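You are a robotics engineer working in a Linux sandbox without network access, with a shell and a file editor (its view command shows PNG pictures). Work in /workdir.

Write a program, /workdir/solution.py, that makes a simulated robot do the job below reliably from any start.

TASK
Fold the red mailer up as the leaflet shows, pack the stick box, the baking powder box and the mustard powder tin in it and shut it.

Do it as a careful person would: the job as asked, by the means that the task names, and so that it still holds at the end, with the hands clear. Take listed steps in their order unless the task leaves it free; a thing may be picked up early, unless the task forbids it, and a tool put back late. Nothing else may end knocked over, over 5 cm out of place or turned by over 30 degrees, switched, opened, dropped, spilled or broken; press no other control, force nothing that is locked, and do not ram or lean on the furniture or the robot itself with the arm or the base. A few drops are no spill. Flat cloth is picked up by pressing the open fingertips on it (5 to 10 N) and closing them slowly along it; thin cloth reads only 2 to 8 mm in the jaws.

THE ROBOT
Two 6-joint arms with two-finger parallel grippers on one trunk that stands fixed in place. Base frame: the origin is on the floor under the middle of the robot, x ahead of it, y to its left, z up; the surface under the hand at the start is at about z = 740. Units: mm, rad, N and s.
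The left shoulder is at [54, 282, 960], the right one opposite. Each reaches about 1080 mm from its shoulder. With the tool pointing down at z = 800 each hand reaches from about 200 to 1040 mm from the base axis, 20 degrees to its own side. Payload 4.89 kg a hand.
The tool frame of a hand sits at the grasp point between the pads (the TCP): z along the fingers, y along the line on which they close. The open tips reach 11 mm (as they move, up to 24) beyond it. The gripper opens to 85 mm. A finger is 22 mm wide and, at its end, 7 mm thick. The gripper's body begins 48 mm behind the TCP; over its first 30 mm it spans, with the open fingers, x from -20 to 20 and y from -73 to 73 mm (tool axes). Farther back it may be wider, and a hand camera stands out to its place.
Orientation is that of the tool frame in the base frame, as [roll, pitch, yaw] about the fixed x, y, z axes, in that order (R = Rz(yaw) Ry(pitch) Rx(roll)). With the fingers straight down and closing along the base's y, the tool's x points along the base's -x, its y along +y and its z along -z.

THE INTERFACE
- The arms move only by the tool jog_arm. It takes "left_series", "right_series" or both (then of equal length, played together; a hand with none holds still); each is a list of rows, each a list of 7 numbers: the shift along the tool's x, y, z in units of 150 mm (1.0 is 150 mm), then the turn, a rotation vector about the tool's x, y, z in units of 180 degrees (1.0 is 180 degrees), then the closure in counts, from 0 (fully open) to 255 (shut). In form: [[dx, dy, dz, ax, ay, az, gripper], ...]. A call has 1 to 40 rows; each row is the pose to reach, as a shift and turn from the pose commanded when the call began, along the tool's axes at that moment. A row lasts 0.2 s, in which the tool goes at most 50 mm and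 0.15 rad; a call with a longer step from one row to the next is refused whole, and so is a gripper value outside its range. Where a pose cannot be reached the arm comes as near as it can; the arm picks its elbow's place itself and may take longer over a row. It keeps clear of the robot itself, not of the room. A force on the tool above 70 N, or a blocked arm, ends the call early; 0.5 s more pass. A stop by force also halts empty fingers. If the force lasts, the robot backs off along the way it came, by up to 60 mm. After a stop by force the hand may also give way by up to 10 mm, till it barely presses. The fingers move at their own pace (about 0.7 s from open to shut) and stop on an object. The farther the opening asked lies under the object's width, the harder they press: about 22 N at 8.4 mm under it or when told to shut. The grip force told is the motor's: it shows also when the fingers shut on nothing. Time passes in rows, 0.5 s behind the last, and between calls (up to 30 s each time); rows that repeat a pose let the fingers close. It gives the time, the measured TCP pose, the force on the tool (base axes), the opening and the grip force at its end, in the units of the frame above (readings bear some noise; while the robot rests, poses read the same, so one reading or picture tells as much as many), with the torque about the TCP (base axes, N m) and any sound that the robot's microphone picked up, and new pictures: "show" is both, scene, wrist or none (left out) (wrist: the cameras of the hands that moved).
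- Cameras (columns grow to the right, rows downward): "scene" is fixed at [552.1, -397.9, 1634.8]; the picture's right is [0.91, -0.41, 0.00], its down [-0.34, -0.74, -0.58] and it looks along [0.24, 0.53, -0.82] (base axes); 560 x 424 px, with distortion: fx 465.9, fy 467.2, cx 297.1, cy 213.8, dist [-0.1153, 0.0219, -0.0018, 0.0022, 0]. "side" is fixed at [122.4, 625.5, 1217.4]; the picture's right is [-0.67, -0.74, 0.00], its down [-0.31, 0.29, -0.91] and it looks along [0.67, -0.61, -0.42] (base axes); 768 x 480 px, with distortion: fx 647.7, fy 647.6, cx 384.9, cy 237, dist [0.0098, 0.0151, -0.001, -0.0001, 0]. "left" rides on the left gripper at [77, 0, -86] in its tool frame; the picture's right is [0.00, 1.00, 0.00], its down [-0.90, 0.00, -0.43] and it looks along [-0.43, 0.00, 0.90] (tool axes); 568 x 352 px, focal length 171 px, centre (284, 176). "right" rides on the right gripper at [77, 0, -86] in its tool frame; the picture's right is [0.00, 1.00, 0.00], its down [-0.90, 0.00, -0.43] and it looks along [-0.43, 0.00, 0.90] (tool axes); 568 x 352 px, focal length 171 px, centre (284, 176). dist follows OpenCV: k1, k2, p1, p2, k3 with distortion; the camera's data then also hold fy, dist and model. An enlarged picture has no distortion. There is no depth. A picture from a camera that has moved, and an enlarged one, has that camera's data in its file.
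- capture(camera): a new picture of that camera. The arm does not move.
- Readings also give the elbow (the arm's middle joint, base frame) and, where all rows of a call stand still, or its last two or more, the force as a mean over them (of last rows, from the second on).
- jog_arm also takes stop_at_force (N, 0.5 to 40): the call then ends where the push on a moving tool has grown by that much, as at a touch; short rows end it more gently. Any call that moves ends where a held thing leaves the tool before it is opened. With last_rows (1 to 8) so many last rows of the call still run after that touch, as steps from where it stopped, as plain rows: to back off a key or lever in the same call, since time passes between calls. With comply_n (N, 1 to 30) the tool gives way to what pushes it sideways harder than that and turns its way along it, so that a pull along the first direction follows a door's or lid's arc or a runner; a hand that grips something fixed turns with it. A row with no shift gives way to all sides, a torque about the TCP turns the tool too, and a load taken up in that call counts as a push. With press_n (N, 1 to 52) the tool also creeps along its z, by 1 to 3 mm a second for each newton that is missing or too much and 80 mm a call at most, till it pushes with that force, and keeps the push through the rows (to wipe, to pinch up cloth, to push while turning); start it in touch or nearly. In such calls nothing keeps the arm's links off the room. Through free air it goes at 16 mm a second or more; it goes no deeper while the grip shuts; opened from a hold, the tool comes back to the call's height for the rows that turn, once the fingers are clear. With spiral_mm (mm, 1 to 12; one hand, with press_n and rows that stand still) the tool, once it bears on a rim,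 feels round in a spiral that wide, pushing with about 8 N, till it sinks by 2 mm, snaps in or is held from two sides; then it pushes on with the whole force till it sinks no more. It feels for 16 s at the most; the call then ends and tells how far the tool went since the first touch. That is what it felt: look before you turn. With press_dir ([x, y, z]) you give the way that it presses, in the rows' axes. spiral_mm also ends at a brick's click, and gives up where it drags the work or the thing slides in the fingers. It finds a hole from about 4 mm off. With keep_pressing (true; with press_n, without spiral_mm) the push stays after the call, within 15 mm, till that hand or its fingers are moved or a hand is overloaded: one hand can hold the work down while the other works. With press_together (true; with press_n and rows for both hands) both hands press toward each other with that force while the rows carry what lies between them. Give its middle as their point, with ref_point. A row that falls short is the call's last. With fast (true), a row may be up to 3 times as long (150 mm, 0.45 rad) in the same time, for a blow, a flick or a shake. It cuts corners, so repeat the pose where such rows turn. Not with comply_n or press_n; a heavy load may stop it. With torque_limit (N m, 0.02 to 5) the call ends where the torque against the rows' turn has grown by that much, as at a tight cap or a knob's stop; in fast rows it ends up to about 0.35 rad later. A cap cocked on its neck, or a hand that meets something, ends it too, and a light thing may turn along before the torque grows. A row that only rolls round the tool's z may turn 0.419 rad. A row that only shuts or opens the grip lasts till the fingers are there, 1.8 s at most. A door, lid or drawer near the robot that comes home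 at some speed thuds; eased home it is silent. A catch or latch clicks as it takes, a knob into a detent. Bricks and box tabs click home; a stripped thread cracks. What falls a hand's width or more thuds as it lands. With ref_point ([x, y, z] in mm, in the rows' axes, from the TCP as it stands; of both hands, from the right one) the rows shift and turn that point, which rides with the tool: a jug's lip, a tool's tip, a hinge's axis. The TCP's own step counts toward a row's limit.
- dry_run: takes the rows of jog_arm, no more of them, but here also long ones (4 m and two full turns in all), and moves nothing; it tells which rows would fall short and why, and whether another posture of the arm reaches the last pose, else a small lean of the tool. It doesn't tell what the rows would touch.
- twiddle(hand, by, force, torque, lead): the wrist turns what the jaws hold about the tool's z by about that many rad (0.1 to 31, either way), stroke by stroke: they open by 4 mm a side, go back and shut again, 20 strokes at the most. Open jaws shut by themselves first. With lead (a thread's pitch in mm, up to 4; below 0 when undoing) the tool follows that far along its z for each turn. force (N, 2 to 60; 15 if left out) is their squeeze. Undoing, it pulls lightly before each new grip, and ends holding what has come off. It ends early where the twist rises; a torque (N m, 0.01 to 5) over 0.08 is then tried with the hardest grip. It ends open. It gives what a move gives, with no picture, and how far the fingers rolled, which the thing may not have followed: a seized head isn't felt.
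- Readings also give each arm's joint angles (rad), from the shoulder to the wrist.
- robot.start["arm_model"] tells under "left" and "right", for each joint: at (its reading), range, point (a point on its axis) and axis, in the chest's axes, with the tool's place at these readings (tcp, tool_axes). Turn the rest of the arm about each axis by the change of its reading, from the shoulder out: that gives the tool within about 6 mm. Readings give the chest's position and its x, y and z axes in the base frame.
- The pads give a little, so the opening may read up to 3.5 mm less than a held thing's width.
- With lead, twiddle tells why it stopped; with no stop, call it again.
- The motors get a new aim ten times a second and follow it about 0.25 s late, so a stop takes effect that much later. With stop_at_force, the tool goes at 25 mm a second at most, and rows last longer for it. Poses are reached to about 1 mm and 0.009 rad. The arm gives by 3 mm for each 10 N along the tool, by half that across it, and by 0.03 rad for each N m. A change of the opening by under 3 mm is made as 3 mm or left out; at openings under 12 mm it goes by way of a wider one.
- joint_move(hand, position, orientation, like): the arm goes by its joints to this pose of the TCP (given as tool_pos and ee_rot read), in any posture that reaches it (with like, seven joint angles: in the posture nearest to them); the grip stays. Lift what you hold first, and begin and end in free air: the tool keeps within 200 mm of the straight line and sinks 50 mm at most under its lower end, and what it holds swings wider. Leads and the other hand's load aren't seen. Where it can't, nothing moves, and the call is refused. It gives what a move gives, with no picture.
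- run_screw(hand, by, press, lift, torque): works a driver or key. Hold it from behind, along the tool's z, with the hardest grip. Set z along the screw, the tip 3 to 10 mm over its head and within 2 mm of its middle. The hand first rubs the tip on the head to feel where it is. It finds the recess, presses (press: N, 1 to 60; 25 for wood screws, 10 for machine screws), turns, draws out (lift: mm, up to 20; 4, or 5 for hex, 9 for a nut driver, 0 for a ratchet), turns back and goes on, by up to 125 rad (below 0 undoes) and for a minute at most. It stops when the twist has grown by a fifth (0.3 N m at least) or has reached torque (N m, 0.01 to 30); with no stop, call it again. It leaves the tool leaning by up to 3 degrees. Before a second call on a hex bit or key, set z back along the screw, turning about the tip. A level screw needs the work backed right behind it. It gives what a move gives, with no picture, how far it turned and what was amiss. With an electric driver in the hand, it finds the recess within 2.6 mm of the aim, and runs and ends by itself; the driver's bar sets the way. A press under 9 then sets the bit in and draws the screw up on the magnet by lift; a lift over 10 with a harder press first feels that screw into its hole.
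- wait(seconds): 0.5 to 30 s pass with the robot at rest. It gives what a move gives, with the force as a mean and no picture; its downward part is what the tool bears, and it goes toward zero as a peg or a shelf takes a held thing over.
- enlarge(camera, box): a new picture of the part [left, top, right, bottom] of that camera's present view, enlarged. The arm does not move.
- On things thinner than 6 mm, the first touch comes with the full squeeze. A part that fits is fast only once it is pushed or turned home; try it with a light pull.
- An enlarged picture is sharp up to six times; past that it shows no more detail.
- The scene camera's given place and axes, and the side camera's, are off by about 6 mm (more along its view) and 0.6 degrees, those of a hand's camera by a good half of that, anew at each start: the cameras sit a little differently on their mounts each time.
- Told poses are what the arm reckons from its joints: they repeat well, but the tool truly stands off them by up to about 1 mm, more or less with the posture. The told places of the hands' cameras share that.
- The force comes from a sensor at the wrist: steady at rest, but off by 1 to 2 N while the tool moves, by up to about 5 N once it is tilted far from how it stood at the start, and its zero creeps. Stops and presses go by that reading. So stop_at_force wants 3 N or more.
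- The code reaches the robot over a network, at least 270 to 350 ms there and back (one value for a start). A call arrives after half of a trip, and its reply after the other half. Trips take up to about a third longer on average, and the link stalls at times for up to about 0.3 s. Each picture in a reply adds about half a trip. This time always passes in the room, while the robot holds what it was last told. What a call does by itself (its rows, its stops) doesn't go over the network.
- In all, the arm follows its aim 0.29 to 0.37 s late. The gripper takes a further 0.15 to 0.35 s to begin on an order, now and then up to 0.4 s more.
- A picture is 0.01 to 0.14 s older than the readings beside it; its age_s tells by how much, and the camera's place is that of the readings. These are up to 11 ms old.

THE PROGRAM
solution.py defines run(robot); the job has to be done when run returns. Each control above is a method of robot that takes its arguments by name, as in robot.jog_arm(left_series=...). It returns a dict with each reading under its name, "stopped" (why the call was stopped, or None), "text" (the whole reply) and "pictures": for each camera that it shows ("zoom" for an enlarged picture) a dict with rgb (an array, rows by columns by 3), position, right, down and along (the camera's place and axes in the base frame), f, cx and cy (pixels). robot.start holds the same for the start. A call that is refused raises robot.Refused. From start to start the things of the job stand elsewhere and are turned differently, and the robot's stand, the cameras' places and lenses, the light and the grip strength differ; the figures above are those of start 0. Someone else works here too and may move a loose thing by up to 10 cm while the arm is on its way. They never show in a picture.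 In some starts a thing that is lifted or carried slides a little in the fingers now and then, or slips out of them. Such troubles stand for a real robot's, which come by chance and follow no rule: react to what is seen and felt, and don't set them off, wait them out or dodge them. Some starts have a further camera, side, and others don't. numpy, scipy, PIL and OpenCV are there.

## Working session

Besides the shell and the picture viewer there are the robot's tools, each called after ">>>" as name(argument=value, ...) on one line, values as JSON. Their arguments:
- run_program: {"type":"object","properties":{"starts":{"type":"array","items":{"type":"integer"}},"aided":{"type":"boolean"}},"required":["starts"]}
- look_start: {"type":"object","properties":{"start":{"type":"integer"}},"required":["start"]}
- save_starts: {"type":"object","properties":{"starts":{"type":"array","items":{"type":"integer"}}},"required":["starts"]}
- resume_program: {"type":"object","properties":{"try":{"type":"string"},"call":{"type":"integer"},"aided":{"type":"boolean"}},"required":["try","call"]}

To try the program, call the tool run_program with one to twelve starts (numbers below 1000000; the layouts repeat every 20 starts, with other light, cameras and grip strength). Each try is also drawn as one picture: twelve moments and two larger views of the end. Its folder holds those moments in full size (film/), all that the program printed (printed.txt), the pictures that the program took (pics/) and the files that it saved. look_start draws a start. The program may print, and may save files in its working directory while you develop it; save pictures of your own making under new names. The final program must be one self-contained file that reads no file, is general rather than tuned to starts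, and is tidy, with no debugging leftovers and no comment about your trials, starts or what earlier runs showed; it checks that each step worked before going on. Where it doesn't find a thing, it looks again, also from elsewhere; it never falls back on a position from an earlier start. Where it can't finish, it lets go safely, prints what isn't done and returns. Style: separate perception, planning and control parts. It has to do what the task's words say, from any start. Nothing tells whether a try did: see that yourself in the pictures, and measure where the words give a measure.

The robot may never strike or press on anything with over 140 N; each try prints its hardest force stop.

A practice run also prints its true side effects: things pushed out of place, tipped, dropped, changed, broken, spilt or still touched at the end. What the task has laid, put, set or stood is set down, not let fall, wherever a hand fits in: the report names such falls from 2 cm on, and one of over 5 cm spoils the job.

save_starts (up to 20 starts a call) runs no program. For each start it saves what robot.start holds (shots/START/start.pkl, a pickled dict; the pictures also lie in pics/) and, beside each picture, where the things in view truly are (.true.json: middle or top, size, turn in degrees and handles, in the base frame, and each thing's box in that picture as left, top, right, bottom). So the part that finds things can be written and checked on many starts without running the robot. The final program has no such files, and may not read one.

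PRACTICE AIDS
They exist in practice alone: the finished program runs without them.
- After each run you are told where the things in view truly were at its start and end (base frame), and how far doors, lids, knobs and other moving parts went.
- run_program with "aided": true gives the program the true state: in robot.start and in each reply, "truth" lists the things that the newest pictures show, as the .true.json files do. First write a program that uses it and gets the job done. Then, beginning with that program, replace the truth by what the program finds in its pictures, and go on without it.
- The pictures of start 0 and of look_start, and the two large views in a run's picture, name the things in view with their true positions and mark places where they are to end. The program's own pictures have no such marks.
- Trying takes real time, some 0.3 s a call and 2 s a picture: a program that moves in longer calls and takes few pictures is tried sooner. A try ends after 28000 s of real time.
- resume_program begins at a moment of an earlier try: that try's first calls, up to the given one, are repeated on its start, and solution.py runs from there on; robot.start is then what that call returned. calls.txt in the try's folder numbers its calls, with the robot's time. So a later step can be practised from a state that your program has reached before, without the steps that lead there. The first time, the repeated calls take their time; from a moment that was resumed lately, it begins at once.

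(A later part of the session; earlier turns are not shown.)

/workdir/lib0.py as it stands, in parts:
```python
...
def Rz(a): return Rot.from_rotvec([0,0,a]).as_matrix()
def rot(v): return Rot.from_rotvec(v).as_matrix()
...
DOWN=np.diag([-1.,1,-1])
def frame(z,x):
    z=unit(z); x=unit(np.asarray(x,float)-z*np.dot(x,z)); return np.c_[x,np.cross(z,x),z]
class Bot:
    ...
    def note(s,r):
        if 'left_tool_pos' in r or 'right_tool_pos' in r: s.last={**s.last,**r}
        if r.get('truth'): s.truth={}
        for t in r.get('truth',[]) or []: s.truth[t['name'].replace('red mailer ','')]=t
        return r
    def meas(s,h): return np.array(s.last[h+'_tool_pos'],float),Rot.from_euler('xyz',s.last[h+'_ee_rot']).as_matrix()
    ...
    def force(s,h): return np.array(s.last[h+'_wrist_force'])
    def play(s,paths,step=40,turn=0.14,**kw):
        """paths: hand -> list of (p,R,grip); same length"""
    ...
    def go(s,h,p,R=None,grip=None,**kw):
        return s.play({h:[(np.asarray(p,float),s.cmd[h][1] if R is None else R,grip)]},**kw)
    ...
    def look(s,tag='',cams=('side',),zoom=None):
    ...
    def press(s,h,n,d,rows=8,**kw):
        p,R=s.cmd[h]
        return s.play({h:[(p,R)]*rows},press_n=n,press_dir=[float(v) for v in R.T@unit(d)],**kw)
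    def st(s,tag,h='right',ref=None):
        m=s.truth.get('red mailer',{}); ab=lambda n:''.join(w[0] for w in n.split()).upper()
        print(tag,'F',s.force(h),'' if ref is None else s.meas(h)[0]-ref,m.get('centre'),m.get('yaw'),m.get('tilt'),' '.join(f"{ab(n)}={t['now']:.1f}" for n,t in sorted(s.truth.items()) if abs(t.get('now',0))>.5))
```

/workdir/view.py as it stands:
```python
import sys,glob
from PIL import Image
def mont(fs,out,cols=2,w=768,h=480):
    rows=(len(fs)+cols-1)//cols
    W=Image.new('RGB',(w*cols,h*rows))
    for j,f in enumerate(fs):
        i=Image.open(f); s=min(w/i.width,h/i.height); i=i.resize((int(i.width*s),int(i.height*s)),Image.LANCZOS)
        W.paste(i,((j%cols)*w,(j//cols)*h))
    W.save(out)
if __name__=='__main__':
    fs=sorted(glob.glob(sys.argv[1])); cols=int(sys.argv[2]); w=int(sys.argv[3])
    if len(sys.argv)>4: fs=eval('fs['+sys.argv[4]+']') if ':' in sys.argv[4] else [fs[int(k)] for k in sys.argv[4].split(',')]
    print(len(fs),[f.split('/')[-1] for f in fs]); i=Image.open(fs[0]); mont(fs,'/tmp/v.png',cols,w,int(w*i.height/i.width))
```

>>> run_program(starts=[1], aided=true)

```text
start 1: the program ran to its end; ended at 77 s after 43 calls; force stops 0; side effects: gift box is still touched; picture: runs/008_start1/film.png
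truly, at the start (base frame, mm): red mailer middle [507.0, 129.0, 741.0], turned -93.0 degrees; stick box middle [669.0, 334.0, 749.0], turned -110.0 degrees; red mailer inside top [511.0, 129.0, 743.0], turned -93.0 degrees; baking powder box middle [622.0, -176.0, 749.0], turned 2.0 degrees; mustard powder tin middle [499.0, -178.0, 749.0], turned 60.0 degrees; red mailer left back ear middle [602.0, 244.0, 741.0], turned to 0.0 degrees (shut 90.0, open 0.0); red mailer left lid wing middle [691.0, 231.0, 741.0], turned to 0.0 degrees (shut 90.0, open 0.0); red mailer left wall top middle [516.0, 298.0, 741.0], turned to 0.0 degrees (shut 90.0, open 0.0); red mailer left outer wall middle [514.0, 261.0, 741.0], turned to -0.0 degrees (shut 90.0, open 0.0); red mailer left inner wall middle [518.0, 334.0, 741.0], turned to 0.0 degrees (shut 90.0, open 0.0); red mailer right inner wall middle [495.0, -75.0, 741.0], turned to 0.0 degrees (shut 90.0, open 0.0); red mailer back wall middle [597.0, 124.0, 741.0], turned to -0.0 degrees (shut 90.0, open 0.0); red mailer right lid wing middle [679.0, 8.0, 741.0], turned to 0.0 degrees (shut 90.0, open 0.0); red mailer lid middle [685.0, 119.0, 741.0], turned to -0.0 degrees (shut 90.0, open 0.0); red mailer right back ear middle [589.0, 5.0, 741.0], turned to 0.0 degrees (shut 90.0, open 0.0); red mailer right wall top middle [497.0, -39.0, 741.0], turned to 0.0 degrees (shut 90.0, open 0.0)
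truly, at the end (base frame, mm): red mailer middle [508.0, 130.0, 741.0], turned -93.0 degrees; stick box middle [669.0, 334.0, 749.0], turned -110.0 degrees; red mailer inside top [512.0, 129.0, 743.0], turned -93.0 degrees; baking powder box middle [622.0, -176.0, 749.0], turned 2.0 degrees; mustard powder tin middle [499.0, -178.0, 749.0], turned 60.0 degrees; red mailer right front ear middle [413.0, 15.0, 742.0], turned to 0.0 degrees (shut 90.0, open 0.0); red mailer back wall middle [598.0, 125.0, 741.0], turned to 0.0 degrees (shut 90.0, open 0.0); red mailer right outer wall middle [501.0, -2.0, 742.0], turned to 0.3 degrees (shut 90.0, open 0.0); red mailer right wall top middle [499.0, -39.0, 742.0], turned to 1.2 degrees (shut 90.0, open 0.0); red mailer front wall middle [418.0, 135.0, 742.0], turned to 1.2 degrees (shut 90.0, open 0.0); red mailer right inner wall middle [497.0, -75.0, 744.0], turned to 1.2 degrees (shut 90.0, open 0.0); red mailer left outer wall middle [515.0, 261.0, 742.0], turned to 0.0 degrees (shut 90.0, open 0.0); red mailer left back ear middle [603.0, 245.0, 742.0], turned to 0.0 degrees (shut 90.0, open 0.0); red mailer left front ear middle [426.0, 254.0, 742.0], turned to 0.0 degrees (shut 90.0, open 0.0); red mailer right back ear middle [590.0, 5.0, 742.0], turned to 0.0 degrees (shut 90.0, open 0.0); red mailer left wall top middle [517.0, 298.0, 742.0], turned to -0.0 degrees (shut 90.0, open 0.0)
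truly, parts that move: red mailer left back ear turns from 90 (shut) to 0 (open) degrees: 0 at the start, 0 to 0 on the way, 0 at the end; red mailer left lid wing turns from 90 (shut) to 0 (open) degrees: 0 at the start, 0 to 0 on the way, 0 at the end; red mailer left wall top turns from 90 (shut) to 0 (open) degrees: 0 at the start, 0 to 0 on the way, -0 at the end; red mailer left outer wall turns from 90 (shut) to 0 (open) degrees: -0 at the start, -0 to -0 on the way, 0 at the end; red mailer left inner wall turns from 90 (shut) to 0 (open) degrees: 0 at the start, 0 to 0 on the way, 0 at the end; red mailer right inner wall turns from 90 (shut) to 0 (open) degrees: 0 at the start, 0 to 1.2 on the way, 1.2 at the end; red mailer back wall turns from 90 (shut) to 0 (open) degrees: -0 at the start, -0 to -0 on the way, 0 at the end; red mailer right lid wing turns from 90 (shut) to 0 (open) degrees: 0 at the start, 0 to 0 on the way, 0 at the end
 [507.0, 129.0, 741.0] -93.0 0 
touch F [-0.6 -0.5 -0.2] [-0.3 -0.5  0.8] [507.0, 129.0, 741.0] -93.0 0 
pre F [-4.3  0.   0.2] [ 0.  -0.1  0.3] [507.0, 129.0, 741.0] -93.0 0 
 10 F [-1.1  0.4 -1.6]  [507.0, 129.0, 741.0] -93.0 0 FW=1.3
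 20 F [-0.7 -0.6 -0.9]  [507.0, 129.0, 741.0] -93.0 0 FW=1.3
 30 F [-1.1 -0.7 -1.7]  [507.0, 129.0, 741.0] -93.0 0 FW=1.3
 40 F [-1.3 -0.1 -0.9]  [507.0, 129.0, 741.0] -93.0 0 FW=1.3
 [507.0, 129.0, 741.0] -93.0 0 FW=1
rel F [-0.5 -0.4 -1.3]  [508.0, 129.0, 741.0] -93.0 0 FW=1.3
touch F [ 0.3 -0.7 -0.7] [0.  1.6 0.5] [508.0, 130.0, 741.0] -93.0 0 FW=1.2
pre F [-0.3 -2.  -0.1] [0.7 1.6 0.1] [508.0, 130.0, 741.0] -93.0 0 FW=1.2
 10 F [-0.6  0.2 -0.9]  [508.0, 130.0, 741.0] -93.0 0 FW=1.2 RIW=1.2 RWT=1.2
 20 F [ 0.2 -0.1 -0.8]  [508.0, 130.0, 741.0] -93.0 0 FW=1.2 RIW=1.2 RWT=1.2
 30 F [ 0.3 -0.9  0. ]  [508.0, 130.0, 741.0] -93.0 0 FW=1.2 RIW=1.2 RWT=1.2
 45 F [ 0.6 -1.5  0.5]  [508.0, 130.0, 741.0] -93.0 0 FW=1.2 RIW=1.2 RWT=1.2
 [508.0, 130.0, 741.0] -93.0 0 FW=1 RIW=1 RWT=1
rel F [ 1.1 -1.2 -0.4]  [508.0, 130.0, 741.0] -93.0 0 FW=1.2 RIW=1.2 RWT=1.2
touch F [-0.3  0.8 -0.5] [ 0.7 -2.7  0.3] [508.0, 130.0, 741.0] -93.0 0 FW=1.2 RIW=1.2 RWT=1.2
pre F [ 0.   0.5 -0.8] [ 0.8 -2.   0.6] [508.0, 130.0, 741.0] -93.0 0 FW=1.2 RIW=1.2 RWT=1.2
 10 F [-0.1 -0.5 -0.5]  [508.0, 130.0, 741.0] -93.0 0 FW=1.2 RIW=1.2 RWT=1.2
 20 F [ 0.6 -0.2 -0.3]  [508.0, 130.0, 741.0] -93.0 0 FW=1.2 RIW=1.2 RWT=1.2
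 30 F [-0.1 -0.6 -0.7]  [508.0, 130.0, 741.0] -93.0 0 FW=1.2 RIW=1.2 RWT=1.2
 45 F [ 0.6 -1.7  0.2]  [508.0, 130.0, 741.0] -93.0 0 FW=1.2 RIW=1.2 RWT=1.2
 [508.0, 130.0, 741.0] -93.0 0 FW=1 RIW=1 RWT=1
rel F [ 0.8 -0.6  0.9]  [508.0, 130.0, 741.0] -93.0 0 FW=1.2 RIW=1.2 RWT=1.2
```

```bash
cd /workdir; cat $(ls -d runs/* | tail -1)/printed.txt | cut -c1-150 | head -12;  python3 view.py "$(ls -d runs/* | tail -1)/pics/*zoom.png" 2 600
```

```text
 [507.0, 129.0, 741.0] -93.0 0 
touch F [-0.6 -0.5 -0.2] [-0.3 -0.5  0.8] [507.0, 129.0, 741.0] -93.0 0 
pre F [-4.3  0.   0.2] [ 0.  -0.1  0.3] [507.0, 129.0, 741.0] -93.0 0 
 10 F [-1.1  0.4 -1.6]  [507.0, 129.0, 741.0] -93.0 0 FW=1.3
 20 F [-0.7 -0.6 -0.9]  [507.0, 129.0, 741.0] -93.0 0 FW=1.3
 30 F [-1.1 -0.7 -1.7]  [507.0, 129.0, 741.0] -93.0 0 FW=1.3
 40 F [-1.3 -0.1 -0.9]  [507.0, 129.0, 741.0] -93.0 0 FW=1.3
 [507.0, 129.0, 741.0] -93.0 0 FW=1
rel F [-0.5 -0.4 -1.3]  [508.0, 129.0, 741.0] -93.0 0 FW=1.3
touch F [ 0.3 -0.7 -0.7] [0.  1.6 0.5] [508.0, 130.0, 741.0] -93.0 0 FW=1.2
pre F [-0.3 -2.  -0.1] [0.7 1.6 0.1] [508.0, 130.0, 741.0] -93.0 0 FW=1.2
 10 F [-0.6  0.2 -0.9]  [508.0, 130.0, 741.0] -93.0 0 FW=1.2 RIW=1.2 RWT=1.2
4 ['005_zoom.png', '020_zoom.png', '038_zoom.png', '055_zoom.png']
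```

View /tmp/v.png

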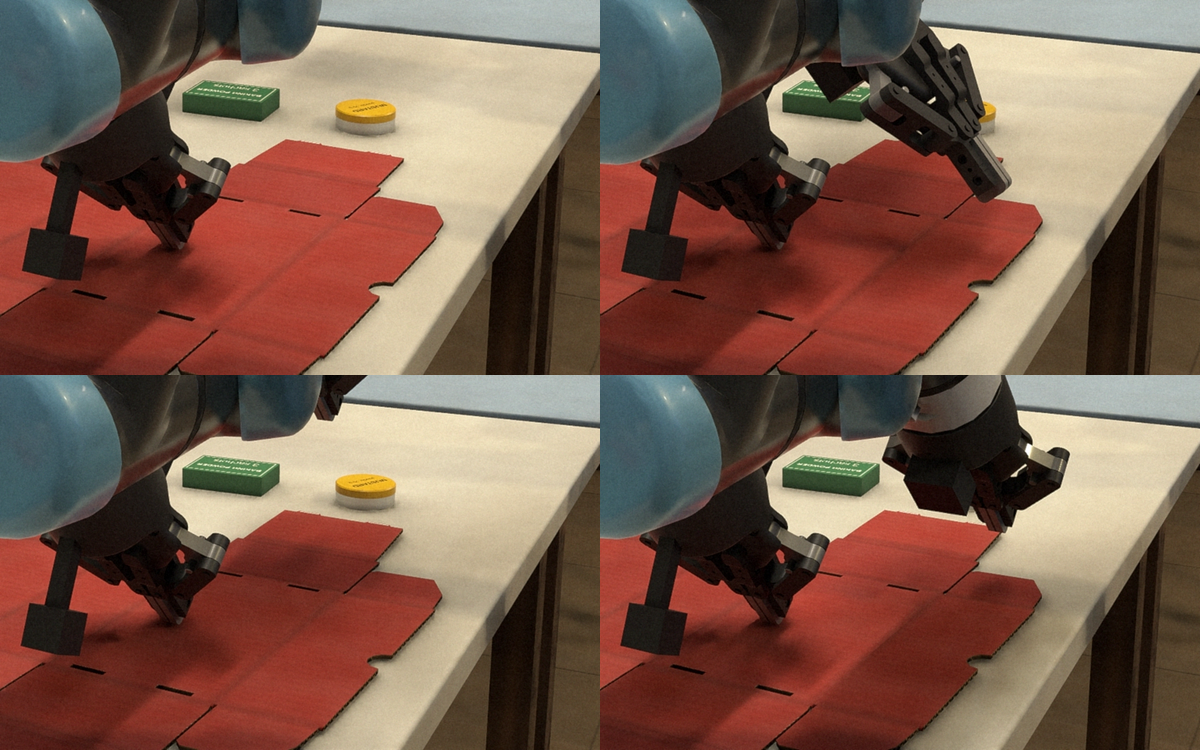

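```bash
cd /workdir; cat > exp.py <<'E'
def run(robot):
    b=Bot(robot)
    m=b.truth['red mailer']; c=np.array(m['centre']); c[2]=740; a=np.radians(m['yaw'])
    M=Rz(a); W=lambda *p: c+M@np.array(p,float)
    tcp=lambda tip,R: tip-24*R[:,2]
    RL=M@frame([np.sin(.7),0,-np.cos(.7)],[-1,0,0])
    b.go('left',tcp(W(0,20,60),RL),RL,255)
    b.go('left',tcp(W(0,20,14),RL))
    b.press('left',35,[0,0,-1],keep_pressing=True)
    Z=(W(60,-40,30),200); b.look('',zoom=Z)
    def lift(edge,inw,L,hs,N,xd):
        inw=M@np.array(inw,float); RR=frame(np.array([0,0,-1])+.05*inw,M@xd); off=np.array([0,-42.6*np.sign(RR[:,1]@inw),11.])
        tr=lambda tip,R=RR: tip-R@off
        e=W(*edge,0)
        b.go('right',tr(e-4*inw+[0,0,60]),RR,0); b.go('right',tr(e-4*inw+[0,0,4]))
        f0=b.force('right')
        b.go('right',tr(e-4*inw-[0,0,5]),stop_at_force=4,step=1)
        p=b.meas('right')[0]
        for k in range(12):
            b.go('right',p+(3+.8*k)*inw)
            if -(b.force('right')-f0)@inw>N-2: break
        b.st(f'pre {f0}',ref=tr(e))
        h0=0; d=[float(v) for v in RR.T@inw]
        for h1 in hs:
            q=b.cmd['right'][0]; dx=lambda h:L-np.sqrt(L*L-h*h)
            b.play({'right':[(q+[0,0,h-h0]+inw*(dx(h)-dx(h0)),RR) for h in np.linspace(h0,h1,6)[1:]]},press_n=N,press_dir=d); h0=h1; b.st(f' {h1}',ref=tr(e))
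        b.look('',zoom=Z)
        b.go('right',b.cmd['right'][0]-10*inw-[0,0,10]); b.st('rel')
        b.go('right',tr(e-10*inw+[0,0,60])); b.go('right',tr(e-10*inw+[0,0,120])); b.st('rel')
    lift((40,-123),(0,1,0),66.5,(10,20,30,40),9,[1,0,0])
    lift((238,0),(-1,0,0),110,(10,20,35,50,65),4,[0,-1,0])
    lift((146,-82),(-1,0,0),50,(10,20,30),5,[0,-1,0])
E
cat lib0.py exp.py > solution.py
```

```text
(no output)
```

>>> run_program(starts=[1], aided=true)

```text
start 1: the program ran to its end; ended at 84 s after 52 calls; force stops 0; side effects: gift box is still touched; picture: runs/009_start1/film.png
truly, at the start (base frame, mm): red mailer middle [507.0, 129.0, 741.0], turned -93.0 degrees; stick box middle [669.0, 334.0, 749.0], turned -110.0 degrees; red mailer inside top [511.0, 129.0, 743.0], turned -93.0 degrees; baking powder box middle [622.0, -176.0, 749.0], turned 2.0 degrees; mustard powder tin middle [499.0, -178.0, 749.0], turned 60.0 degrees; red mailer left back ear middle [602.0, 244.0, 741.0], turned to 0.0 degrees (shut 90.0, open 0.0); red mailer left lid wing middle [691.0, 231.0, 741.0], turned to 0.0 degrees (shut 90.0, open 0.0); red mailer left wall top middle [516.0, 298.0, 741.0], turned to 0.0 degrees (shut 90.0, open 0.0); red mailer left outer wall middle [514.0, 261.0, 741.0], turned to -0.0 degrees (shut 90.0, open 0.0); red mailer left inner wall middle [518.0, 334.0, 741.0], turned to 0.0 degrees (shut 90.0, open 0.0); red mailer right inner wall middle [495.0, -75.0, 741.0], turned to 0.0 degrees (shut 90.0, open 0.0); red mailer back wall middle [597.0, 124.0, 741.0], turned to -0.0 degrees (shut 90.0, open 0.0); red mailer right lid wing middle [679.0, 8.0, 741.0], turned to 0.0 degrees (shut 90.0, open 0.0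); red mailer lid middle [685.0, 119.0, 741.0], turned to -0.0 degrees (shut 90.0, open 0.0); red mailer right back ear middle [589.0, 5.0, 741.0], turned to 0.0 degrees (shut 90.0, open 0.0); red mailer right wall top middle [497.0, -39.0, 741.0], turned to 0.0 degrees (shut 90.0, open 0.0)
truly, at the end (base frame, mm): red mailer middle [509.0, 130.0, 741.0], turned -93.0 degrees; stick box middle [669.0, 334.0, 749.0], turned -110.0 degrees; red mailer inside top [513.0, 129.0, 743.0], turned -93.0 degrees; baking powder box middle [622.0, -176.0, 749.0], turned 2.0 degrees; mustard powder tin middle [499.0, -178.0, 749.0], turned 60.0 degrees; red mailer back wall middle [599.0, 125.0, 741.0], turned to 0.0 degrees (shut 90.0, open 0.0); red mailer front wall middle [419.0, 134.0, 742.0], turned to 0.0 degrees (shut 90.0, open 0.0); red mailer left outer wall middle [516.0, 261.0, 742.0], turned to 0.2 degrees (shut 90.0, open 0.0); red mailer left back ear middle [604.0, 245.0, 742.0], turned to 0.0 degrees (shut 90.0, open 0.0); red mailer right front ear middle [415.0, 14.0, 744.0], turned to 6.1 degrees (shut 90.0, open 0.0); red mailer right outer wall middle [503.0, -2.0, 742.0], turned to 0.1 degrees (shut 90.0, open 0.0); red mailer left front ear middle [426.0, 254.0, 742.0], turned to 0.0 degrees (shut 90.0, open 0.0); red mailer right back ear middle [592.0, 5.0, 742.0], turned to 0.0 degrees (shut 90.0, open 0.0); red mailer left wall top middle [517.0, 298.0, 742.0], turned to -0.0 degrees (shut 90.0, open 0.0); red mailer lid middle [687.0, 121.0, 742.0], turned to -0.0 degrees (shut 90.0, open 0.0); red mailer right wall top middle [501.0, -39.0, 742.0], turned to 0.3 degrees (shut 90.0, open 0.0)
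truly, parts that move: red mailer left back ear turns from 90 (shut) to 0 (open) degrees: 0 at the start, 0 to 0 on the way, 0 at the end; red mailer left lid wing turns from 90 (shut) to 0 (open) degrees: 0 at the start, 0 to 0 on the way, 0 at the end; red mailer left wall top turns from 90 (shut) to 0 (open) degrees: 0 at the start, 0 to 0 on the way, -0 at the end; red mailer left outer wall turns from 90 (shut) to 0 (open) degrees: -0 at the start, -0 to 0.3 on the way, 0.2 at the end; red mailer left inner wall turns from 90 (shut) to 0 (open) degrees: 0 at the start, 0 to 0 on the way, 0 at the end; red mailer right inner wall turns from 90 (shut) to 0 (open) degrees: 0 at the start, 0 to 3.6 on the way, 0.4 at the end; red mailer back wall turns from 90 (shut) to 0 (open) degrees: -0 at the start, -0 to 0.1 on the way, 0 at the end; red mailer right lid wing turns from 90 (shut) to 0 (open) degrees: 0 at the start, 0 to 0 on the way, 0 at the end
 [507.0, 129.0, 741.0] -93.0 0 
pre [-0.2  0.3 -0.4] F [-9.9  0.3  0.1] [ 1.6 -0.6 -0.1] [508.0, 129.0, 741.0] -93.0 0 
 10 F [-8.1 -0.5 -2.6] [ 2.5 -0.8  9. ] [509.0, 129.0, 741.0] -93.0 0 FW=7.8
 20 F [-0.5  0.2 -1.5] [ 7.2 -0.7 20. ] [509.0, 129.0, 741.0] -93.0 0 
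 30 F [-0.9  1.  -1.5] [24.  -1.7 30. ] [509.0, 129.0, 741.0] -93.0 0 
 40 F [-1.1  0.1 -1.5] [41.  -2.7 40.1] [509.0, 129.0, 741.0] -93.0 0 
 [509.0, 129.0, 741.0] -93.0 0 
rel F [-0.3  0.7 -0.4]  [509.0, 129.0, 741.0] -93.0 0 
rel F [-0.5  0.6 -1.2]  [509.0, 129.0, 741.0] -93.0 0 
pre [-0.6  0.6 -0.3] F [-0.3 -2.7 -0.3] [-0.3  1.5  0.2] [509.0, 129.0, 741.0] -93.0 0 
 10 F [-0.6 -5.1 -0.8] [-0.3  2.1  9.9] [509.0, 129.0, 741.0] -93.0 0 RIW=2.1 ROW=2.0 RWT=2.2
 20 F [ 0.6 -1.7 -1.1] [-0.3  3.6 20. ] [509.0, 129.0, 741.0] -93.0 0 RIW=3.6 ROW=4.6 RWT=3.9
 35 F [-0.6 -0.2 -0.8] [ 0.4  7.6 35.2] [509.0, 129.0, 741.0] -93.0 0 
 50 F [ 0.3 -0.6 -0.8] [ 0.6 19.4 50.5] [509.0, 129.0, 741.0] -93.0 0 
 65 F [-0.4 -0.4 -1. ] [ 1.4 33.1 65.1] [509.0, 129.0, 741.0] -93.0 0 
 [509.0, 129.0, 741.0] -93.0 0 
rel F [-1.2  0.7 -1.7]  [509.0, 129.0, 741.0] -93.0 0 
rel F [-0.1  0.9 -1.8]  [509.0, 129.0, 741.0] -93.0 0 
pre [-0.1  0.3 -0.5] F [-0.5 -5.4 -0.9] [ 0.9 -0.4 -0.1] [509.0, 129.0, 741.0] -93.0 0 
 10 F [-1.  -4.5 -0.6] [0.7 0.4 9.5] [509.0, 129.0, 741.0] -93.0 0 RFE=10.2
 20 F [-1.3 -2.3 -1. ] [ 0.8  3.4 19.1] [509.0, 129.0, 741.0] -93.0 0 RFE=21.4
 30 F [-0.5  0.8 -1.3] [ 0.9  9.7 30.1] [509.0, 130.0, 741.0] -93.0 0 RFE=6.1
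 [509.0, 130.0, 741.0] -93.0 0 RFE=6
rel F [-0.1  0.7 -0.2]  [509.0, 130.0, 741.0] -93.0 0 RFE=6.1
rel F [-0.1  0.5 -1. ]  [509.0, 130.0, 741.0] -93.0 0 RFE=6.1
```

```bash
cd /workdir; cat > exp.py <<'E'
def run(robot):
    b=Bot(robot)
    m=b.truth['red mailer']; c=np.array(m['centre']); c[2]=740; a=np.radians(m['yaw'])
    M=Rz(a); W=lambda *p: c+M@np.array(p,float)
    Z=(W(60,-40,30),200)
    inw=M@[-1,0,0]; RR=frame(np.array([0,0,-1])+.8*inw,M@[0,-1,0]); off=np.array([0,-42.6*np.sign(RR[:,1]@inw),11.])
    tr=lambda tip,R=RR: tip-R@off
    b.go('right',tr(W(155,-100,50)),RR,0); b.go('right',tr(W(155,-100,9)))
    b.go('right',tr(W(155,-100,-2)),stop_at_force=4,step=1); b.st('down',ref=tr(W(155,-100,0)))
    z=b.meas('right')[0][2]-tr(W(155,-100,0))[2]
    b.go('right',tr(W(135,-100,z)),step=4); b.st('in')
    b.go('right',tr(W(115,-100,z+8)),step=4); b.st('in')
    b.go('right',tr(W(103,-100,z+8)),step=4); b.st('in')
    b.go('right',tr(W(98,-100,20)),step=4); b.st('in')
    b.go('right',tr(W(90,-98,28)),step=4); b.st('in'); b.look('',zoom=Z)
    def P(t,r=52):
        t=np.radians(t); return tr(W(85,-56.5-r*np.cos(t)-1.5*np.sin(t)-11,1.5+r*np.sin(t)-1.5*np.cos(t)))
    for t in (40,50,70,90,100,110,120,135):
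        b.go('right',P(t,45),step=6); b.st(t)
        if t in (90,135): b.look('',zoom=Z)
        for k in (10,20,30,40):
            if t-k>=20: b.go('right',P(t-k,45),step=6); b.st(f'   -{k}')
    for k in range(3):
        b.note(robot.wait(seconds=30)); b.st('wait')
E
cat lib0.py exp.py > solution.py
```

```text
(no output)
```

>>> resume_program(try="009_start1", call=52, aided=true)

```text
start 1: the program crashed; ended at 100 s after 8 calls; force stops 0; side effects: gift box is still touched; gift box right front ear is still touched; picture: runs/010_start1/film.png
truly, at the start (base frame, mm): red mailer middle [507.0, 129.0, 741.0], turned -93.0 degrees; stick box middle [669.0, 334.0, 749.0], turned -110.0 degrees; red mailer inside top [511.0, 129.0, 743.0], turned -93.0 degrees; baking powder box middle [622.0, -176.0, 749.0], turned 2.0 degrees; mustard powder tin middle [499.0, -178.0, 749.0], turned 60.0 degrees; red mailer left back ear middle [602.0, 244.0, 741.0], turned to 0.0 degrees (shut 90.0, open 0.0); red mailer left lid wing middle [691.0, 231.0, 741.0], turned to 0.0 degrees (shut 90.0, open 0.0); red mailer left wall top middle [516.0, 298.0, 741.0], turned to 0.0 degrees (shut 90.0, open 0.0); red mailer left outer wall middle [514.0, 261.0, 741.0], turned to -0.0 degrees (shut 90.0, open 0.0); red mailer left inner wall middle [518.0, 334.0, 741.0], turned to 0.0 degrees (shut 90.0, open 0.0); red mailer right inner wall middle [495.0, -75.0, 741.0], turned to 0.0 degrees (shut 90.0, open 0.0); red mailer back wall middle [597.0, 124.0, 741.0], turned to -0.0 degrees (shut 90.0, open 0.0); red mailer right lid wing middle [679.0, 8.0, 741.0], turned to 0.0 degrees (shut 90.0, open 0.0); red mailer lid middle [685.0,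 119.0, 741.0], turned to -0.0 degrees (shut 90.0, open 0.0); red mailer right back ear middle [589.0, 5.0, 741.0], turned to 0.0 degrees (shut 90.0, open 0.0); red mailer right wall top middle [497.0, -39.0, 741.0], turned to 0.0 degrees (shut 90.0, open 0.0)
truly, at the end (base frame, mm): red mailer middle [509.0, 130.0, 741.0], turned -93.0 degrees; stick box middle [669.0, 334.0, 749.0], turned -110.0 degrees; red mailer inside top [513.0, 129.0, 743.0], turned -93.0 degrees; baking powder box middle [622.0, -176.0, 749.0], turned 2.0 degrees; mustard powder tin middle [499.0, -178.0, 749.0], turned 60.0 degrees; red mailer right front ear middle [417.0, 45.0, 768.0], turned to 104.1 degrees (shut 90.0, open 0.0); red mailer back wall middle [599.0, 125.0, 741.0], turned to 0.0 degrees (shut 90.0, open 0.0); red mailer front wall middle [420.0, 134.0, 743.0], turned to 3.0 degrees (shut 90.0, open 0.0); red mailer left outer wall middle [516.0, 262.0, 742.0], turned to 0.2 degrees (shut 90.0, open 0.0); red mailer left back ear middle [604.0, 245.0, 742.0], turned to 0.0 degrees (shut 90.0, open 0.0); red mailer right outer wall middle [503.0, -2.0, 742.0], turned to 0.1 degrees (shut 90.0, open 0.0); red mailer left front ear middle [427.0, 254.0, 743.0], turned to 0.0 degrees (shut 90.0, open 0.0); red mailer right back ear middle [592.0, 5.0, 742.0], turned to 0.0 degrees (shut 90.0, open 0.0); red mailer left wall top middle [518.0, 298.0, 742.0], turned to -0.0 degrees (shut 90.0, open 0.0); red mailer right wall top middle [501.0, -39.0, 742.0], turned to 0.3 degrees (shut 90.0, open 0.0); red mailer lid middle [687.0, 121.0, 742.0], turned to -0.0 degrees (shut 90.0, open 0.0)
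truly, parts that move: red mailer left back ear turns from 90 (shut) to 0 (open) degrees: 0 at the start, 0 to 0 on the way, 0 at the end; red mailer left lid wing turns from 90 (shut) to 0 (open) degrees: 0 at the start, 0 to 0 on the way, 0 at the end; red mailer left wall top turns from 90 (shut) to 0 (open) degrees: 0 at the start, 0 to 0 on the way, -0 at the end; red mailer left outer wall turns from 90 (shut) to 0 (open) degrees: -0 at the start, -0 to 0.3 on the way, 0.2 at the end; red mailer left inner wall turns from 90 (shut) to 0 (open) degrees: 0 at the start, 0 to 0 on the way, 0 at the end; red mailer right inner wall turns from 90 (shut) to 0 (open) degrees: 0 at the start, 0 to 3.6 on the way, 0.4 at the end; red mailer back wall turns from 90 (shut) to 0 (open) degrees: -0 at the start, -0 to 0.1 on the way, 0 at the end; red mailer right lid wing turns from 90 (shut) to 0 (open) degrees: 0 at the start, 0 to 0 on the way, 0 at the end
down F [-1.   1.4 -0.3] [-0.7  0.3  2.6] [509.0, 130.0, 741.0] -93.0 0 RFE=6.1
in F [-2.  -2.7  1.9]  [509.0, 130.0, 741.0] -93.0 0 RFE=16.8
in F [-1.5 -1.3 -1.9]  [509.0, 130.0, 741.0] -93.0 0 RFE=41.8
in F [-2.6 -3.3 -3. ]  [509.0, 130.0, 741.0] -93.0 0 FW=0.6 RFE=51.6
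in F [-1.1 -1.  -3. ]  [509.0, 130.0, 741.0] -93.0 0 FW=3.5 RFE=80.5
in F [-2.7 -1.4 -2.5]  [509.0, 130.0, 741.0] -93.0 0 FW=3.1 RFE=104.1
Traceback (most recent call last):
  File "solution.py", line 96, in run
    b.go('right',tr(W(90,-98,28)),step=4); b.st('in'); b.look('',zoom=Z)
                                                       ~~~~~~^^^^^^^^^^^
  File "solution.py", line 69, in look
    P=s.r.start['pictures'][c]; d=np.asarray(zoom[0])-P['position']; z=d@P['along']
      ~~~~~~~~~~~~~~~~~~~~~^^^
KeyError: 'side'
```

```bash
cd /workdir; python3 - <<'E'
s=open('lib0.py').read()
s=s.replace("P=s.r.start['pictures'][c];","s.cams=getattr(s,'cams',dict(s.r.start['pictures']))\n                if c not in s.cams: s.cams[c]=s.r.capture(camera=c)['pictures'][c]\n                P=s.cams[c];")
s=s.replace("m.get('centre'),m.get('yaw'),m.get('tilt'),' '.join(f\"{ab(n)}={t['now']:.1f}\"","s.moved(m),' '.join(f\"{ab(n)}={t['now']:.1f}\"")
s+='''
    def moved(s,m):
        k=(m.get('centre'),m.get('yaw'),m.get('tilt'))
        if k==getattr(s,'_k',None): return ''
        s._k=k; return k
'''
open('lib0.py','w').write(s)
E
cat > exp.py <<'E'
def run(robot):
    b=Bot(robot)
    m=b.truth['red mailer']; c=np.array(m['centre']); c[2]=740; a=np.radians(m['yaw'])
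    M=Rz(a); W=lambda *p: c+M@np.array(p,float)
    Z=(W(60,-40,30),200)
    p=b.cmd['right'][0]
    b.go('right',p+M@[25,0,0]); b.st('ear rel')
    for k in range(2):
        b.note(robot.wait(seconds=30)); b.st('wait')
    b.go('right',p+M@[25,0,80])
    inw=M@[0,1,0]; RR=frame(np.array([0,0,-1])+.05*inw,M@[1,0,0]); off=np.array([0,-42.6*np.sign(RR[:,1]@inw),11.])
    tr=lambda tip,R=RR: tip-R@off
    e=W(40,-123,0); L=66.5; N=9
    b.go('right',tr(e-4*inw+[0,0,100]),RR,0); b.go('right',tr(e-4*inw+[0,0,4]))
    f0=b.force('right')
    b.go('right',tr(e-4*inw-[0,0,5]),stop_at_force=4,step=1)
    p=b.meas('right')[0]
    for k in range(12):
        b.go('right',p+(3+.8*k)*inw)
        if -(b.force('right')-f0)@inw>N-2: break
    b.st(f'pre {f0}',ref=tr(e))
    q=b.cmd['right'][0]; dx=lambda h:L-np.sqrt(L*L-h*h)
    for h in (3,6,9,12,15,18,21,24,28,32,36):
        b.go('right',q+[0,0,h]+inw*(dx(h)+.03*h),step=1.5); b.st(h,ref=tr(e))
    b.look('',zoom=Z)
    for k in (6,12,18): b.go('right',q+[0,0,36-k]+inw*(dx(36)-k)); b.st('rel')
E
cat lib0.py exp.py > solution.py
```

```text
(no output)
```

>>> resume_program(try="010_start1", call=60, aided=true)

```text
start 1: the program ran to its end; ended at 202 s after 29 calls; force stops 0; side effects: gift box is still touched; picture: runs/011_start1/film.png
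truly, at the start (base frame, mm): red mailer middle [507.0, 129.0, 741.0], turned -93.0 degrees; stick box middle [669.0, 334.0, 749.0], turned -110.0 degrees; red mailer inside top [511.0, 129.0, 743.0], turned -93.0 degrees; baking powder box middle [622.0, -176.0, 749.0], turned 2.0 degrees; mustard powder tin middle [499.0, -178.0, 749.0], turned 60.0 degrees; red mailer left back ear middle [602.0, 244.0, 741.0], turned to 0.0 degrees (shut 90.0, open 0.0); red mailer left lid wing middle [691.0, 231.0, 741.0], turned to 0.0 degrees (shut 90.0, open 0.0); red mailer left wall top middle [516.0, 298.0, 741.0], turned to 0.0 degrees (shut 90.0, open 0.0); red mailer left outer wall middle [514.0, 261.0, 741.0], turned to -0.0 degrees (shut 90.0, open 0.0); red mailer left inner wall middle [518.0, 334.0, 741.0], turned to 0.0 degrees (shut 90.0, open 0.0); red mailer right inner wall middle [495.0, -75.0, 741.0], turned to 0.0 degrees (shut 90.0, open 0.0); red mailer back wall middle [597.0, 124.0, 741.0], turned to -0.0 degrees (shut 90.0, open 0.0); red mailer right lid wing middle [679.0, 8.0, 741.0], turned to 0.0 degrees (shut 90.0, open 0.0); red mailer lid middle [685.0, 119.0, 741.0], turned to -0.0 degrees (shut 90.0, open 0.0); red mailer right back ear middle [589.0, 5.0, 741.0], turned to 0.0 degrees (shut 90.0, open 0.0); red mailer right wall top middle [497.0, -39.0, 741.0], turned to 0.0 degrees (shut 90.0, open 0.0)
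truly, at the end (base frame, mm): red mailer middle [510.0, 130.0, 741.0], turned -93.0 degrees; stick box middle [669.0, 334.0, 749.0], turned -110.0 degrees; red mailer inside top [514.0, 129.0, 743.0], turned -93.0 degrees; baking powder box middle [622.0, -176.0, 749.0], turned 2.0 degrees; mustard powder tin middle [499.0, -178.0, 749.0], turned 60.0 degrees; red mailer front wall middle [420.0, 134.0, 742.0], turned to 0.1 degrees (shut 90.0, open 0.0); red mailer right front ear middle [416.0, 24.0, 761.0], turned to 51.8 degrees (shut 90.0, open 0.0); red mailer back wall middle [600.0, 125.0, 741.0], turned to 0.0 degrees (shut 90.0, open 0.0); red mailer left outer wall middle [516.0, 261.0, 742.0], turned to 0.2 degrees (shut 90.0, open 0.0); red mailer left back ear middle [604.0, 245.0, 742.0], turned to 0.0 degrees (shut 90.0, open 0.0); red mailer right outer wall middle [503.0, -2.0, 742.0], turned to 0.1 degrees (shut 90.0, open 0.0); red mailer left front ear middle [427.0, 254.0, 742.0], turned to 0.0 degrees (shut 90.0, open 0.0); red mailer right back ear middle [592.0, 5.0, 742.0], turned to 0.1 degrees (shut 90.0, open 0.0); red mailer left wall top middle [518.0, 298.0, 742.0], turned to -0.0 degrees (shut 90.0, open 0.0); red mailer right wall top middle [501.0, -39.0, 742.0], turned to 0.3 degrees (shut 90.0, open 0.0); red mailer lid middle [688.0, 121.0, 742.0], turned to -0.0 degrees (shut 90.0, open 0.0)
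truly, parts that move: red mailer left back ear turns from 90 (shut) to 0 (open) degrees: 0 at the start, 0 to 0 on the way, 0 at the end; red mailer left lid wing turns from 90 (shut) to 0 (open) degrees: 0 at the start, 0 to 0 on the way, 0 at the end; red mailer left wall top turns from 90 (shut) to 0 (open) degrees: 0 at the start, 0 to 0 on the way, -0 at the end; red mailer left outer wall turns from 90 (shut) to 0 (open) degrees: -0 at the start, -0 to 0.2 on the way, 0.2 at the end; red mailer left inner wall turns from 90 (shut) to 0 (open) degrees: 0 at the start, 0 to 0 on the way, 0 at the end; red mailer right inner wall turns from 90 (shut) to 0 (open) degrees: 0 at the start, 0 to 0.4 on the way, 0.4 at the end; red mailer back wall turns from 90 (shut) to 0 (open) degrees: -0 at the start, -0 to -0 on the way, 0 at the end; red mailer right lid wing turns from 90 (shut) to 0 (open) degrees: 0 at the start, 0 to 0 on the way, 0 at the end
ear rel F [-1.   0.4 -2.1]  ([509.0, 130.0, 741.0], -93.0, 0) FW=1.3 RFE=56.1
wait F [-1.1  0.7 -2.2]   FW=1.2 RFE=55.8
wait F [-1.1  0.6 -2.5]   FW=1.2 RFE=55.8
pre [-0.3  0.8 -1.5] F [-7.7  2.  -0.6] [ 0.8  0.4 -0. ]  FW=1.2 RFE=51.9
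3 F [-6.5  2.5 -2.2] [0.9 0.2 2.2]  FW=3.2 RFE=51.9
6 F [-6.7  2.7 -3. ] [1.2 0.3 5.1] ([510.0, 130.0, 741.0], -93.0, 0) FW=5.7 RFE=51.9
9 F [-6.9  1.8 -2.4] [1.5 0.  8.1]  FW=8.2 RFE=51.9
12 F [-6.6  1.5 -3.6] [ 1.9 -0.1 11.1]  FW=10.8 RFE=51.9
15 F [-6.8 -0.5 -3.2] [ 2.7 -0.3 13.8]  FW=12.7 RFE=51.9
18 F [-0.5  0.6 -1.9] [ 6.2  0.4 18.6]  RFE=51.8
21 F [-0.5 -0.5 -1.1] [ 7.1 -0.4 21.1]  RFE=51.8
24 F [-0.6 -0.2 -1.3] [ 8.2 -0.7 23.8]  RFE=51.8
28 F [ 0.2  0.  -1.2] [10.2 -0.3 28.5]  RFE=51.8
32 F [-0.7  0.1 -0.7] [12.7 -0.7 32.2]  RFE=51.8
36 F [-0.2  0.  -0.8] [14.8 -0.3 36.4]  RFE=51.8
 [510.0, 130.0, 741.0] -93.0 0 RFE=52
rel F [ 0.1  0.6 -0.4]   RFE=51.8
rel F [-0.2  0.  -0.5]   RFE=51.8
rel F [-0.3  0.2 -1.1]   RFE=51.8
```

```bash
cd /workdir; cat > exp.py <<'E'
def run(robot):
    b=Bot(robot)
    m=b.truth['red mailer']; c=np.array(m['centre']); c[2]=740; a=np.radians(m['yaw'])
    M=Rz(a); W=lambda *p: c+M@np.array(p,float)
    Z=(W(60,-60,30),150)
    RR=M@frame([-.3,.2,-1],[0,-1,0]); tr=lambda tip,R=RR: tip-R[:,2]*24
    b.go('right',b.cmd['right'][0]+[0,0,60]); b.go('right',tr(W(150,-100,90)),RR,255); b.go('right',tr(W(150,-100,20)))
    def P(t,r=36):
        t=np.radians(t); return tr(W(95+r*np.cos(t)+1.5*np.sin(t)+5,-100,1.5+r*np.sin(t)-1.5*np.cos(t)+(3 if t>1.6 else 0)))
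    b.go('right',P(50)); b.st('ref')
    for t in (90,120,140,160,175,182):
        b.play({'right':[(P(k),RR) for k in np.arange(50,t+1,5 if t<180 else 4)]}); b.st(t)
        if t>170: b.look('',zoom=Z)
        b.play({'right':[(P(k),RR) for k in np.arange(t,40,-10)]}); b.st('  rel')
    b.note(robot.wait(seconds=30)); b.st('wait')
    b.go('right',tr(W(150,-100,90)));b.go('right',tr(W(65,-100,90)));b.go('right',tr(W(65,-100,30)))
    for x in (95,105,115,125):
        b.go('right',tr(W(x,-100,30 if x<110 else 30-(x-105))),step=5); b.st(f'back {x}')
        b.go('right',tr(W(70,-100,30)),step=8); b.st('  rel')
E
cat lib0.py exp.py > solution.py
```

```text
(no output)
```

>>> resume_program(try="011_start1", call=89, aided=true)

```text
start 1: the program ran to its end; ended at 316 s after 31 calls; force stops 0; side effects: gift box is still touched; picture: runs/012_start1/film.png
truly, at the start (base frame, mm): red mailer middle [507.0, 129.0, 741.0], turned -93.0 degrees; stick box middle [669.0, 334.0, 749.0], turned -110.0 degrees; red mailer inside top [511.0, 129.0, 743.0], turned -93.0 degrees; baking powder box middle [622.0, -176.0, 749.0], turned 2.0 degrees; mustard powder tin middle [499.0, -178.0, 749.0], turned 60.0 degrees; red mailer left back ear middle [602.0, 244.0, 741.0], turned to 0.0 degrees (shut 90.0, open 0.0); red mailer left lid wing middle [691.0, 231.0, 741.0], turned to 0.0 degrees (shut 90.0, open 0.0); red mailer left wall top middle [516.0, 298.0, 741.0], turned to 0.0 degrees (shut 90.0, open 0.0); red mailer left outer wall middle [514.0, 261.0, 741.0], turned to -0.0 degrees (shut 90.0, open 0.0); red mailer left inner wall middle [518.0, 334.0, 741.0], turned to 0.0 degrees (shut 90.0, open 0.0); red mailer right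 inner wall middle [495.0, -75.0, 741.0], turned to 0.0 degrees (shut 90.0, open 0.0); red mailer back wall middle [597.0, 124.0, 741.0], turned to -0.0 degrees (shut 90.0, open 0.0); red mailer right lid wing middle [679.0, 8.0, 741.0], turned to 0.0 degrees (shut 90.0, open 0.0); red mailer lid middle [685.0, 119.0, 741.0], turned to -0.0 degrees (shut 90.0, open 0.0); red mailer right back ear middle [589.0, 5.0, 741.0], turned to 0.0 degrees (shut 90.0, open 0.0); red mailer right wall top middle [497.0, -39.0, 741.0], turned to 0.0 degrees (shut 90.0, open 0.0)
truly, at the end (base frame, mm): red mailer middle [510.0, 130.0, 741.0], turned -93.0 degrees; stick box middle [669.0, 334.0, 749.0], turned -110.0 degrees; red mailer inside top [514.0, 129.0, 743.0], turned -93.0 degrees; baking powder box middle [622.0, -176.0, 749.0], turned 2.0 degrees; mustard powder tin middle [499.0, -178.0, 749.0], turned 60.0 degrees; red mailer right front ear middle [416.0, 19.0, 757.0], turned to 37.9 degrees (shut 90.0, open 0.0); red mailer back wall middle [600.0, 125.0, 741.0], turned to 0.0 degrees (shut 90.0, open 0.0); red mailer front wall middle [420.0, 134.0, 741.0], turned to 0.0 degrees (shut 90.0, open 0.0); red mailer left outer wall middle [516.0, 262.0, 742.0], turned to 0.1 degrees (shut 90.0, open 0.0); red mailer left back ear middle [604.0, 245.0, 742.0], turned to 0.0 degrees (shut 90.0, open 0.0); red mailer right outer wall middle [503.0, -2.0, 742.0], turned to 0.0 degrees (shut 90.0, open 0.0); red mailer right wall top middle [501.0, -39.0, 742.0], turned to 0.2 degrees (shut 90.0, open 0.0); red mailer left front ear middle [427.0, 254.0, 742.0], turned to 0.0 degrees (shut 90.0, open 0.0); red mailer right back ear middle [592.0, 5.0, 742.0], turned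 to 0.1 degrees (shut 90.0, open 0.0); red mailer left wall top middle [518.0, 298.0, 742.0], turned to -0.1 degrees (shut 90.0, open 0.0); red mailer lid middle [688.0, 121.0, 742.0], turned to -0.0 degrees (shut 90.0, open 0.0)
truly, parts that move: red mailer left back ear turns from 90 (shut) to 0 (open) degrees: 0 at the start, 0 to 0 on the way, 0 at the end; red mailer left lid wing turns from 90 (shut) to 0 (open) degrees: 0 at the start, 0 to 0 on the way, 0 at the end; red mailer left wall top turns from 90 (shut) to 0 (open) degrees: 0 at the start, -0.1 to 0 on the way, -0.1 at the end; red mailer left outer wall turns from 90 (shut) to 0 (open) degrees: -0 at the start, -0 to 0.2 on the way, 0.1 at the end; red mailer left inner wall turns from 90 (shut) to 0 (open) degrees: 0 at the start, 0 to 0 on the way, 0 at the end; red mailer right inner wall turns from 90 (shut) to 0 (open) degrees: 0 at the start, 0 to 0.3 on the way, 0.2 at the end; red mailer back wall turns from 90 (shut) to 0 (open) degrees: -0 at the start, -0 to -0 on the way, 0 at the end; red mailer right lid wing turns from 90 (shut) to 0 (open) degrees: 0 at the start, 0 to 0 on the way, 0 at the end
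ref F [-0.8  0.3 -1.5]  ([510.0, 130.0, 741.0], -93.0, 0) RFE=66.8
90 F [-1.2 -0.7 -1.5]   RFE=95.6
  rel F [-0.7  0.8 -1.2]   RFE=67.1
120 F [ 0.4 -0.8 -1.3]   RFE=118.3
  rel F [-1.1  0.5 -1.2]   RFE=67.0
140 F [-0.1 -0.8 -0.4]   RFE=136.3
  rel F [-0.9  1.2 -1.1]   RFE=71.1
160 F [-0.8  0.2 -0.6]   RFE=155.5
  rel F [-0.7  1.  -1.7]   RFE=82.4
175 F [-0.6  1.3  0.9]   RFE=172.0
 [510.0, 130.0, 741.0] -93.0 0 RFE=172
  rel F [-0.2  0.2 -0.4]   RFE=95.7
182 F [-0.5 -1.1  9.1]   RFE=172.0
 [510.0, 130.0, 741.0] -93.0 0 RFE=172
  rel F [ 0.3  0.5 -0.8]   RFE=100.2
wait F [ 0.1  0.6 -1.1]   RFE=100.2
back 95 F [-0.9  1.4 -1. ]   RFE=65.6
  rel F [-0.2  0.  -1.1]   RFE=80.2
back 105 F [-0.8  1.1 -1.3]   RFE=52.5
  rel F [ 0.1  0.3 -1.4]   RFE=79.5
back 115 F [-0.7  1.5  0. ]   RFE=29.6
  rel F [-0.6  0.4 -1.7]   RFE=61.1
back 125 F [-0.7  0.9 -0.8]   RFE=6.8
  rel F [-0.2  0.4 -1.3]   RFE=37.9
```

```bash
cd /workdir
cat > exp.py <<'E'
def run(robot):
    b=Bot(robot)
    m=b.truth['red mailer']; c=np.array(m['centre']); c[2]=740; a=np.radians(m['yaw'])
    M=Rz(a); W=lambda *p: c+M@np.array(p,float)
    tcp=lambda tip,R: tip-24*R[:,2]
    b.play({'left':[([350,560,1100],DOWN)],'right':[([350,-560,1100],DOWN)]})
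    for cam in ('scene','side'):
        b.look('',cams=(cam,),zoom=(W(0,85,0),330 if cam=='scene' else 380)); b.look('',cams=(cam,),zoom=(W(0,190,0),200))
    RL=M@frame([0,0,-1],[0,-1,0])
    b.go('left',W(0,60,60),RL,0); b.go('left',W(0,60,17)); b.press('left',6,[0,0,-1]); b.st('pressed','left')
    b.go('left',b.cmd['left'][0]+[-30,0,0],step=5); b.st('drag','left')
    b.go('left',b.cmd['left'][0],Rz(-.19)@RL,turn=.03); b.st('turn','left')
    b.go('left',b.cmd['left'][0]+[30,40,0],step=5); b.st('drag','left')
    b.go('left',b.cmd['left'][0]+[0,0,50])
    m=b.truth['red mailer']; c=np.array(m['centre']); c[2]=740; a=np.radians(m['yaw']); M=Rz(a)
    RL=M@frame([np.sin(.7),0,-np.cos(.7)],[-1,0,0])
    b.go('left',tcp(W(30,20,60),RL),RL,255)
    b.go('left',tcp(W(30,20,14),RL))
    b.press('left',40,[0,0,-1],keep_pressing=True)
    Z=(W(60,-40,30),200); b.look('',zoom=Z)
    def lift(edge,inw,L,ang,N):
        inw=M@np.array(inw,float); RR=frame([0,0,-1],-inw); off=np.array([-11,0,24.])
        tr=lambda tip,R=RR: tip-R@off
        e=W(*edge,0)
        b.go('right',tr(e-4*inw+[0,0,110]),RR,255); b.go('right',tr(e-4*inw+[0,0,4]))
        f0=b.force('right')
        b.go('right',tr(e-4*inw-[0,0,5]),stop_at_force=4,step=1)
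        p=b.meas('right')[0]; q=p+3*inw
        for k in range(12):
            b.go('right',q); f=-(b.force('right')-f0)@inw
            if f>N-2: break
            q=q+inw*min(1.5,(N-f)*.2)
        b.st(f'pre {f0}',ref=tr(e))
        p0=b.cmd['right'][0]+RR@off; hinge=e+inw*L+[0,0,1.5]; ax=np.cross([0,0,1],inw)
        pose=lambda t:(tr(hinge+rot(ax*t)@(p0-hinge)),RR)
        t0=0
        for t1 in ang:
            b.play({'right':[pose(t) for t in np.radians(np.linspace(t0,t1,5)[1:])]}); t0=t1; b.st(f' {t1}')
        b.go('right',b.cmd['right'][0]-10*inw+[0,0,10]); b.st('rel')
    lift((30,-123),(0,1,0),66.5,(10,20,30,40,50),15)
E
cat lib0.py exp.py > solution.py
```

```text
(no output)
```

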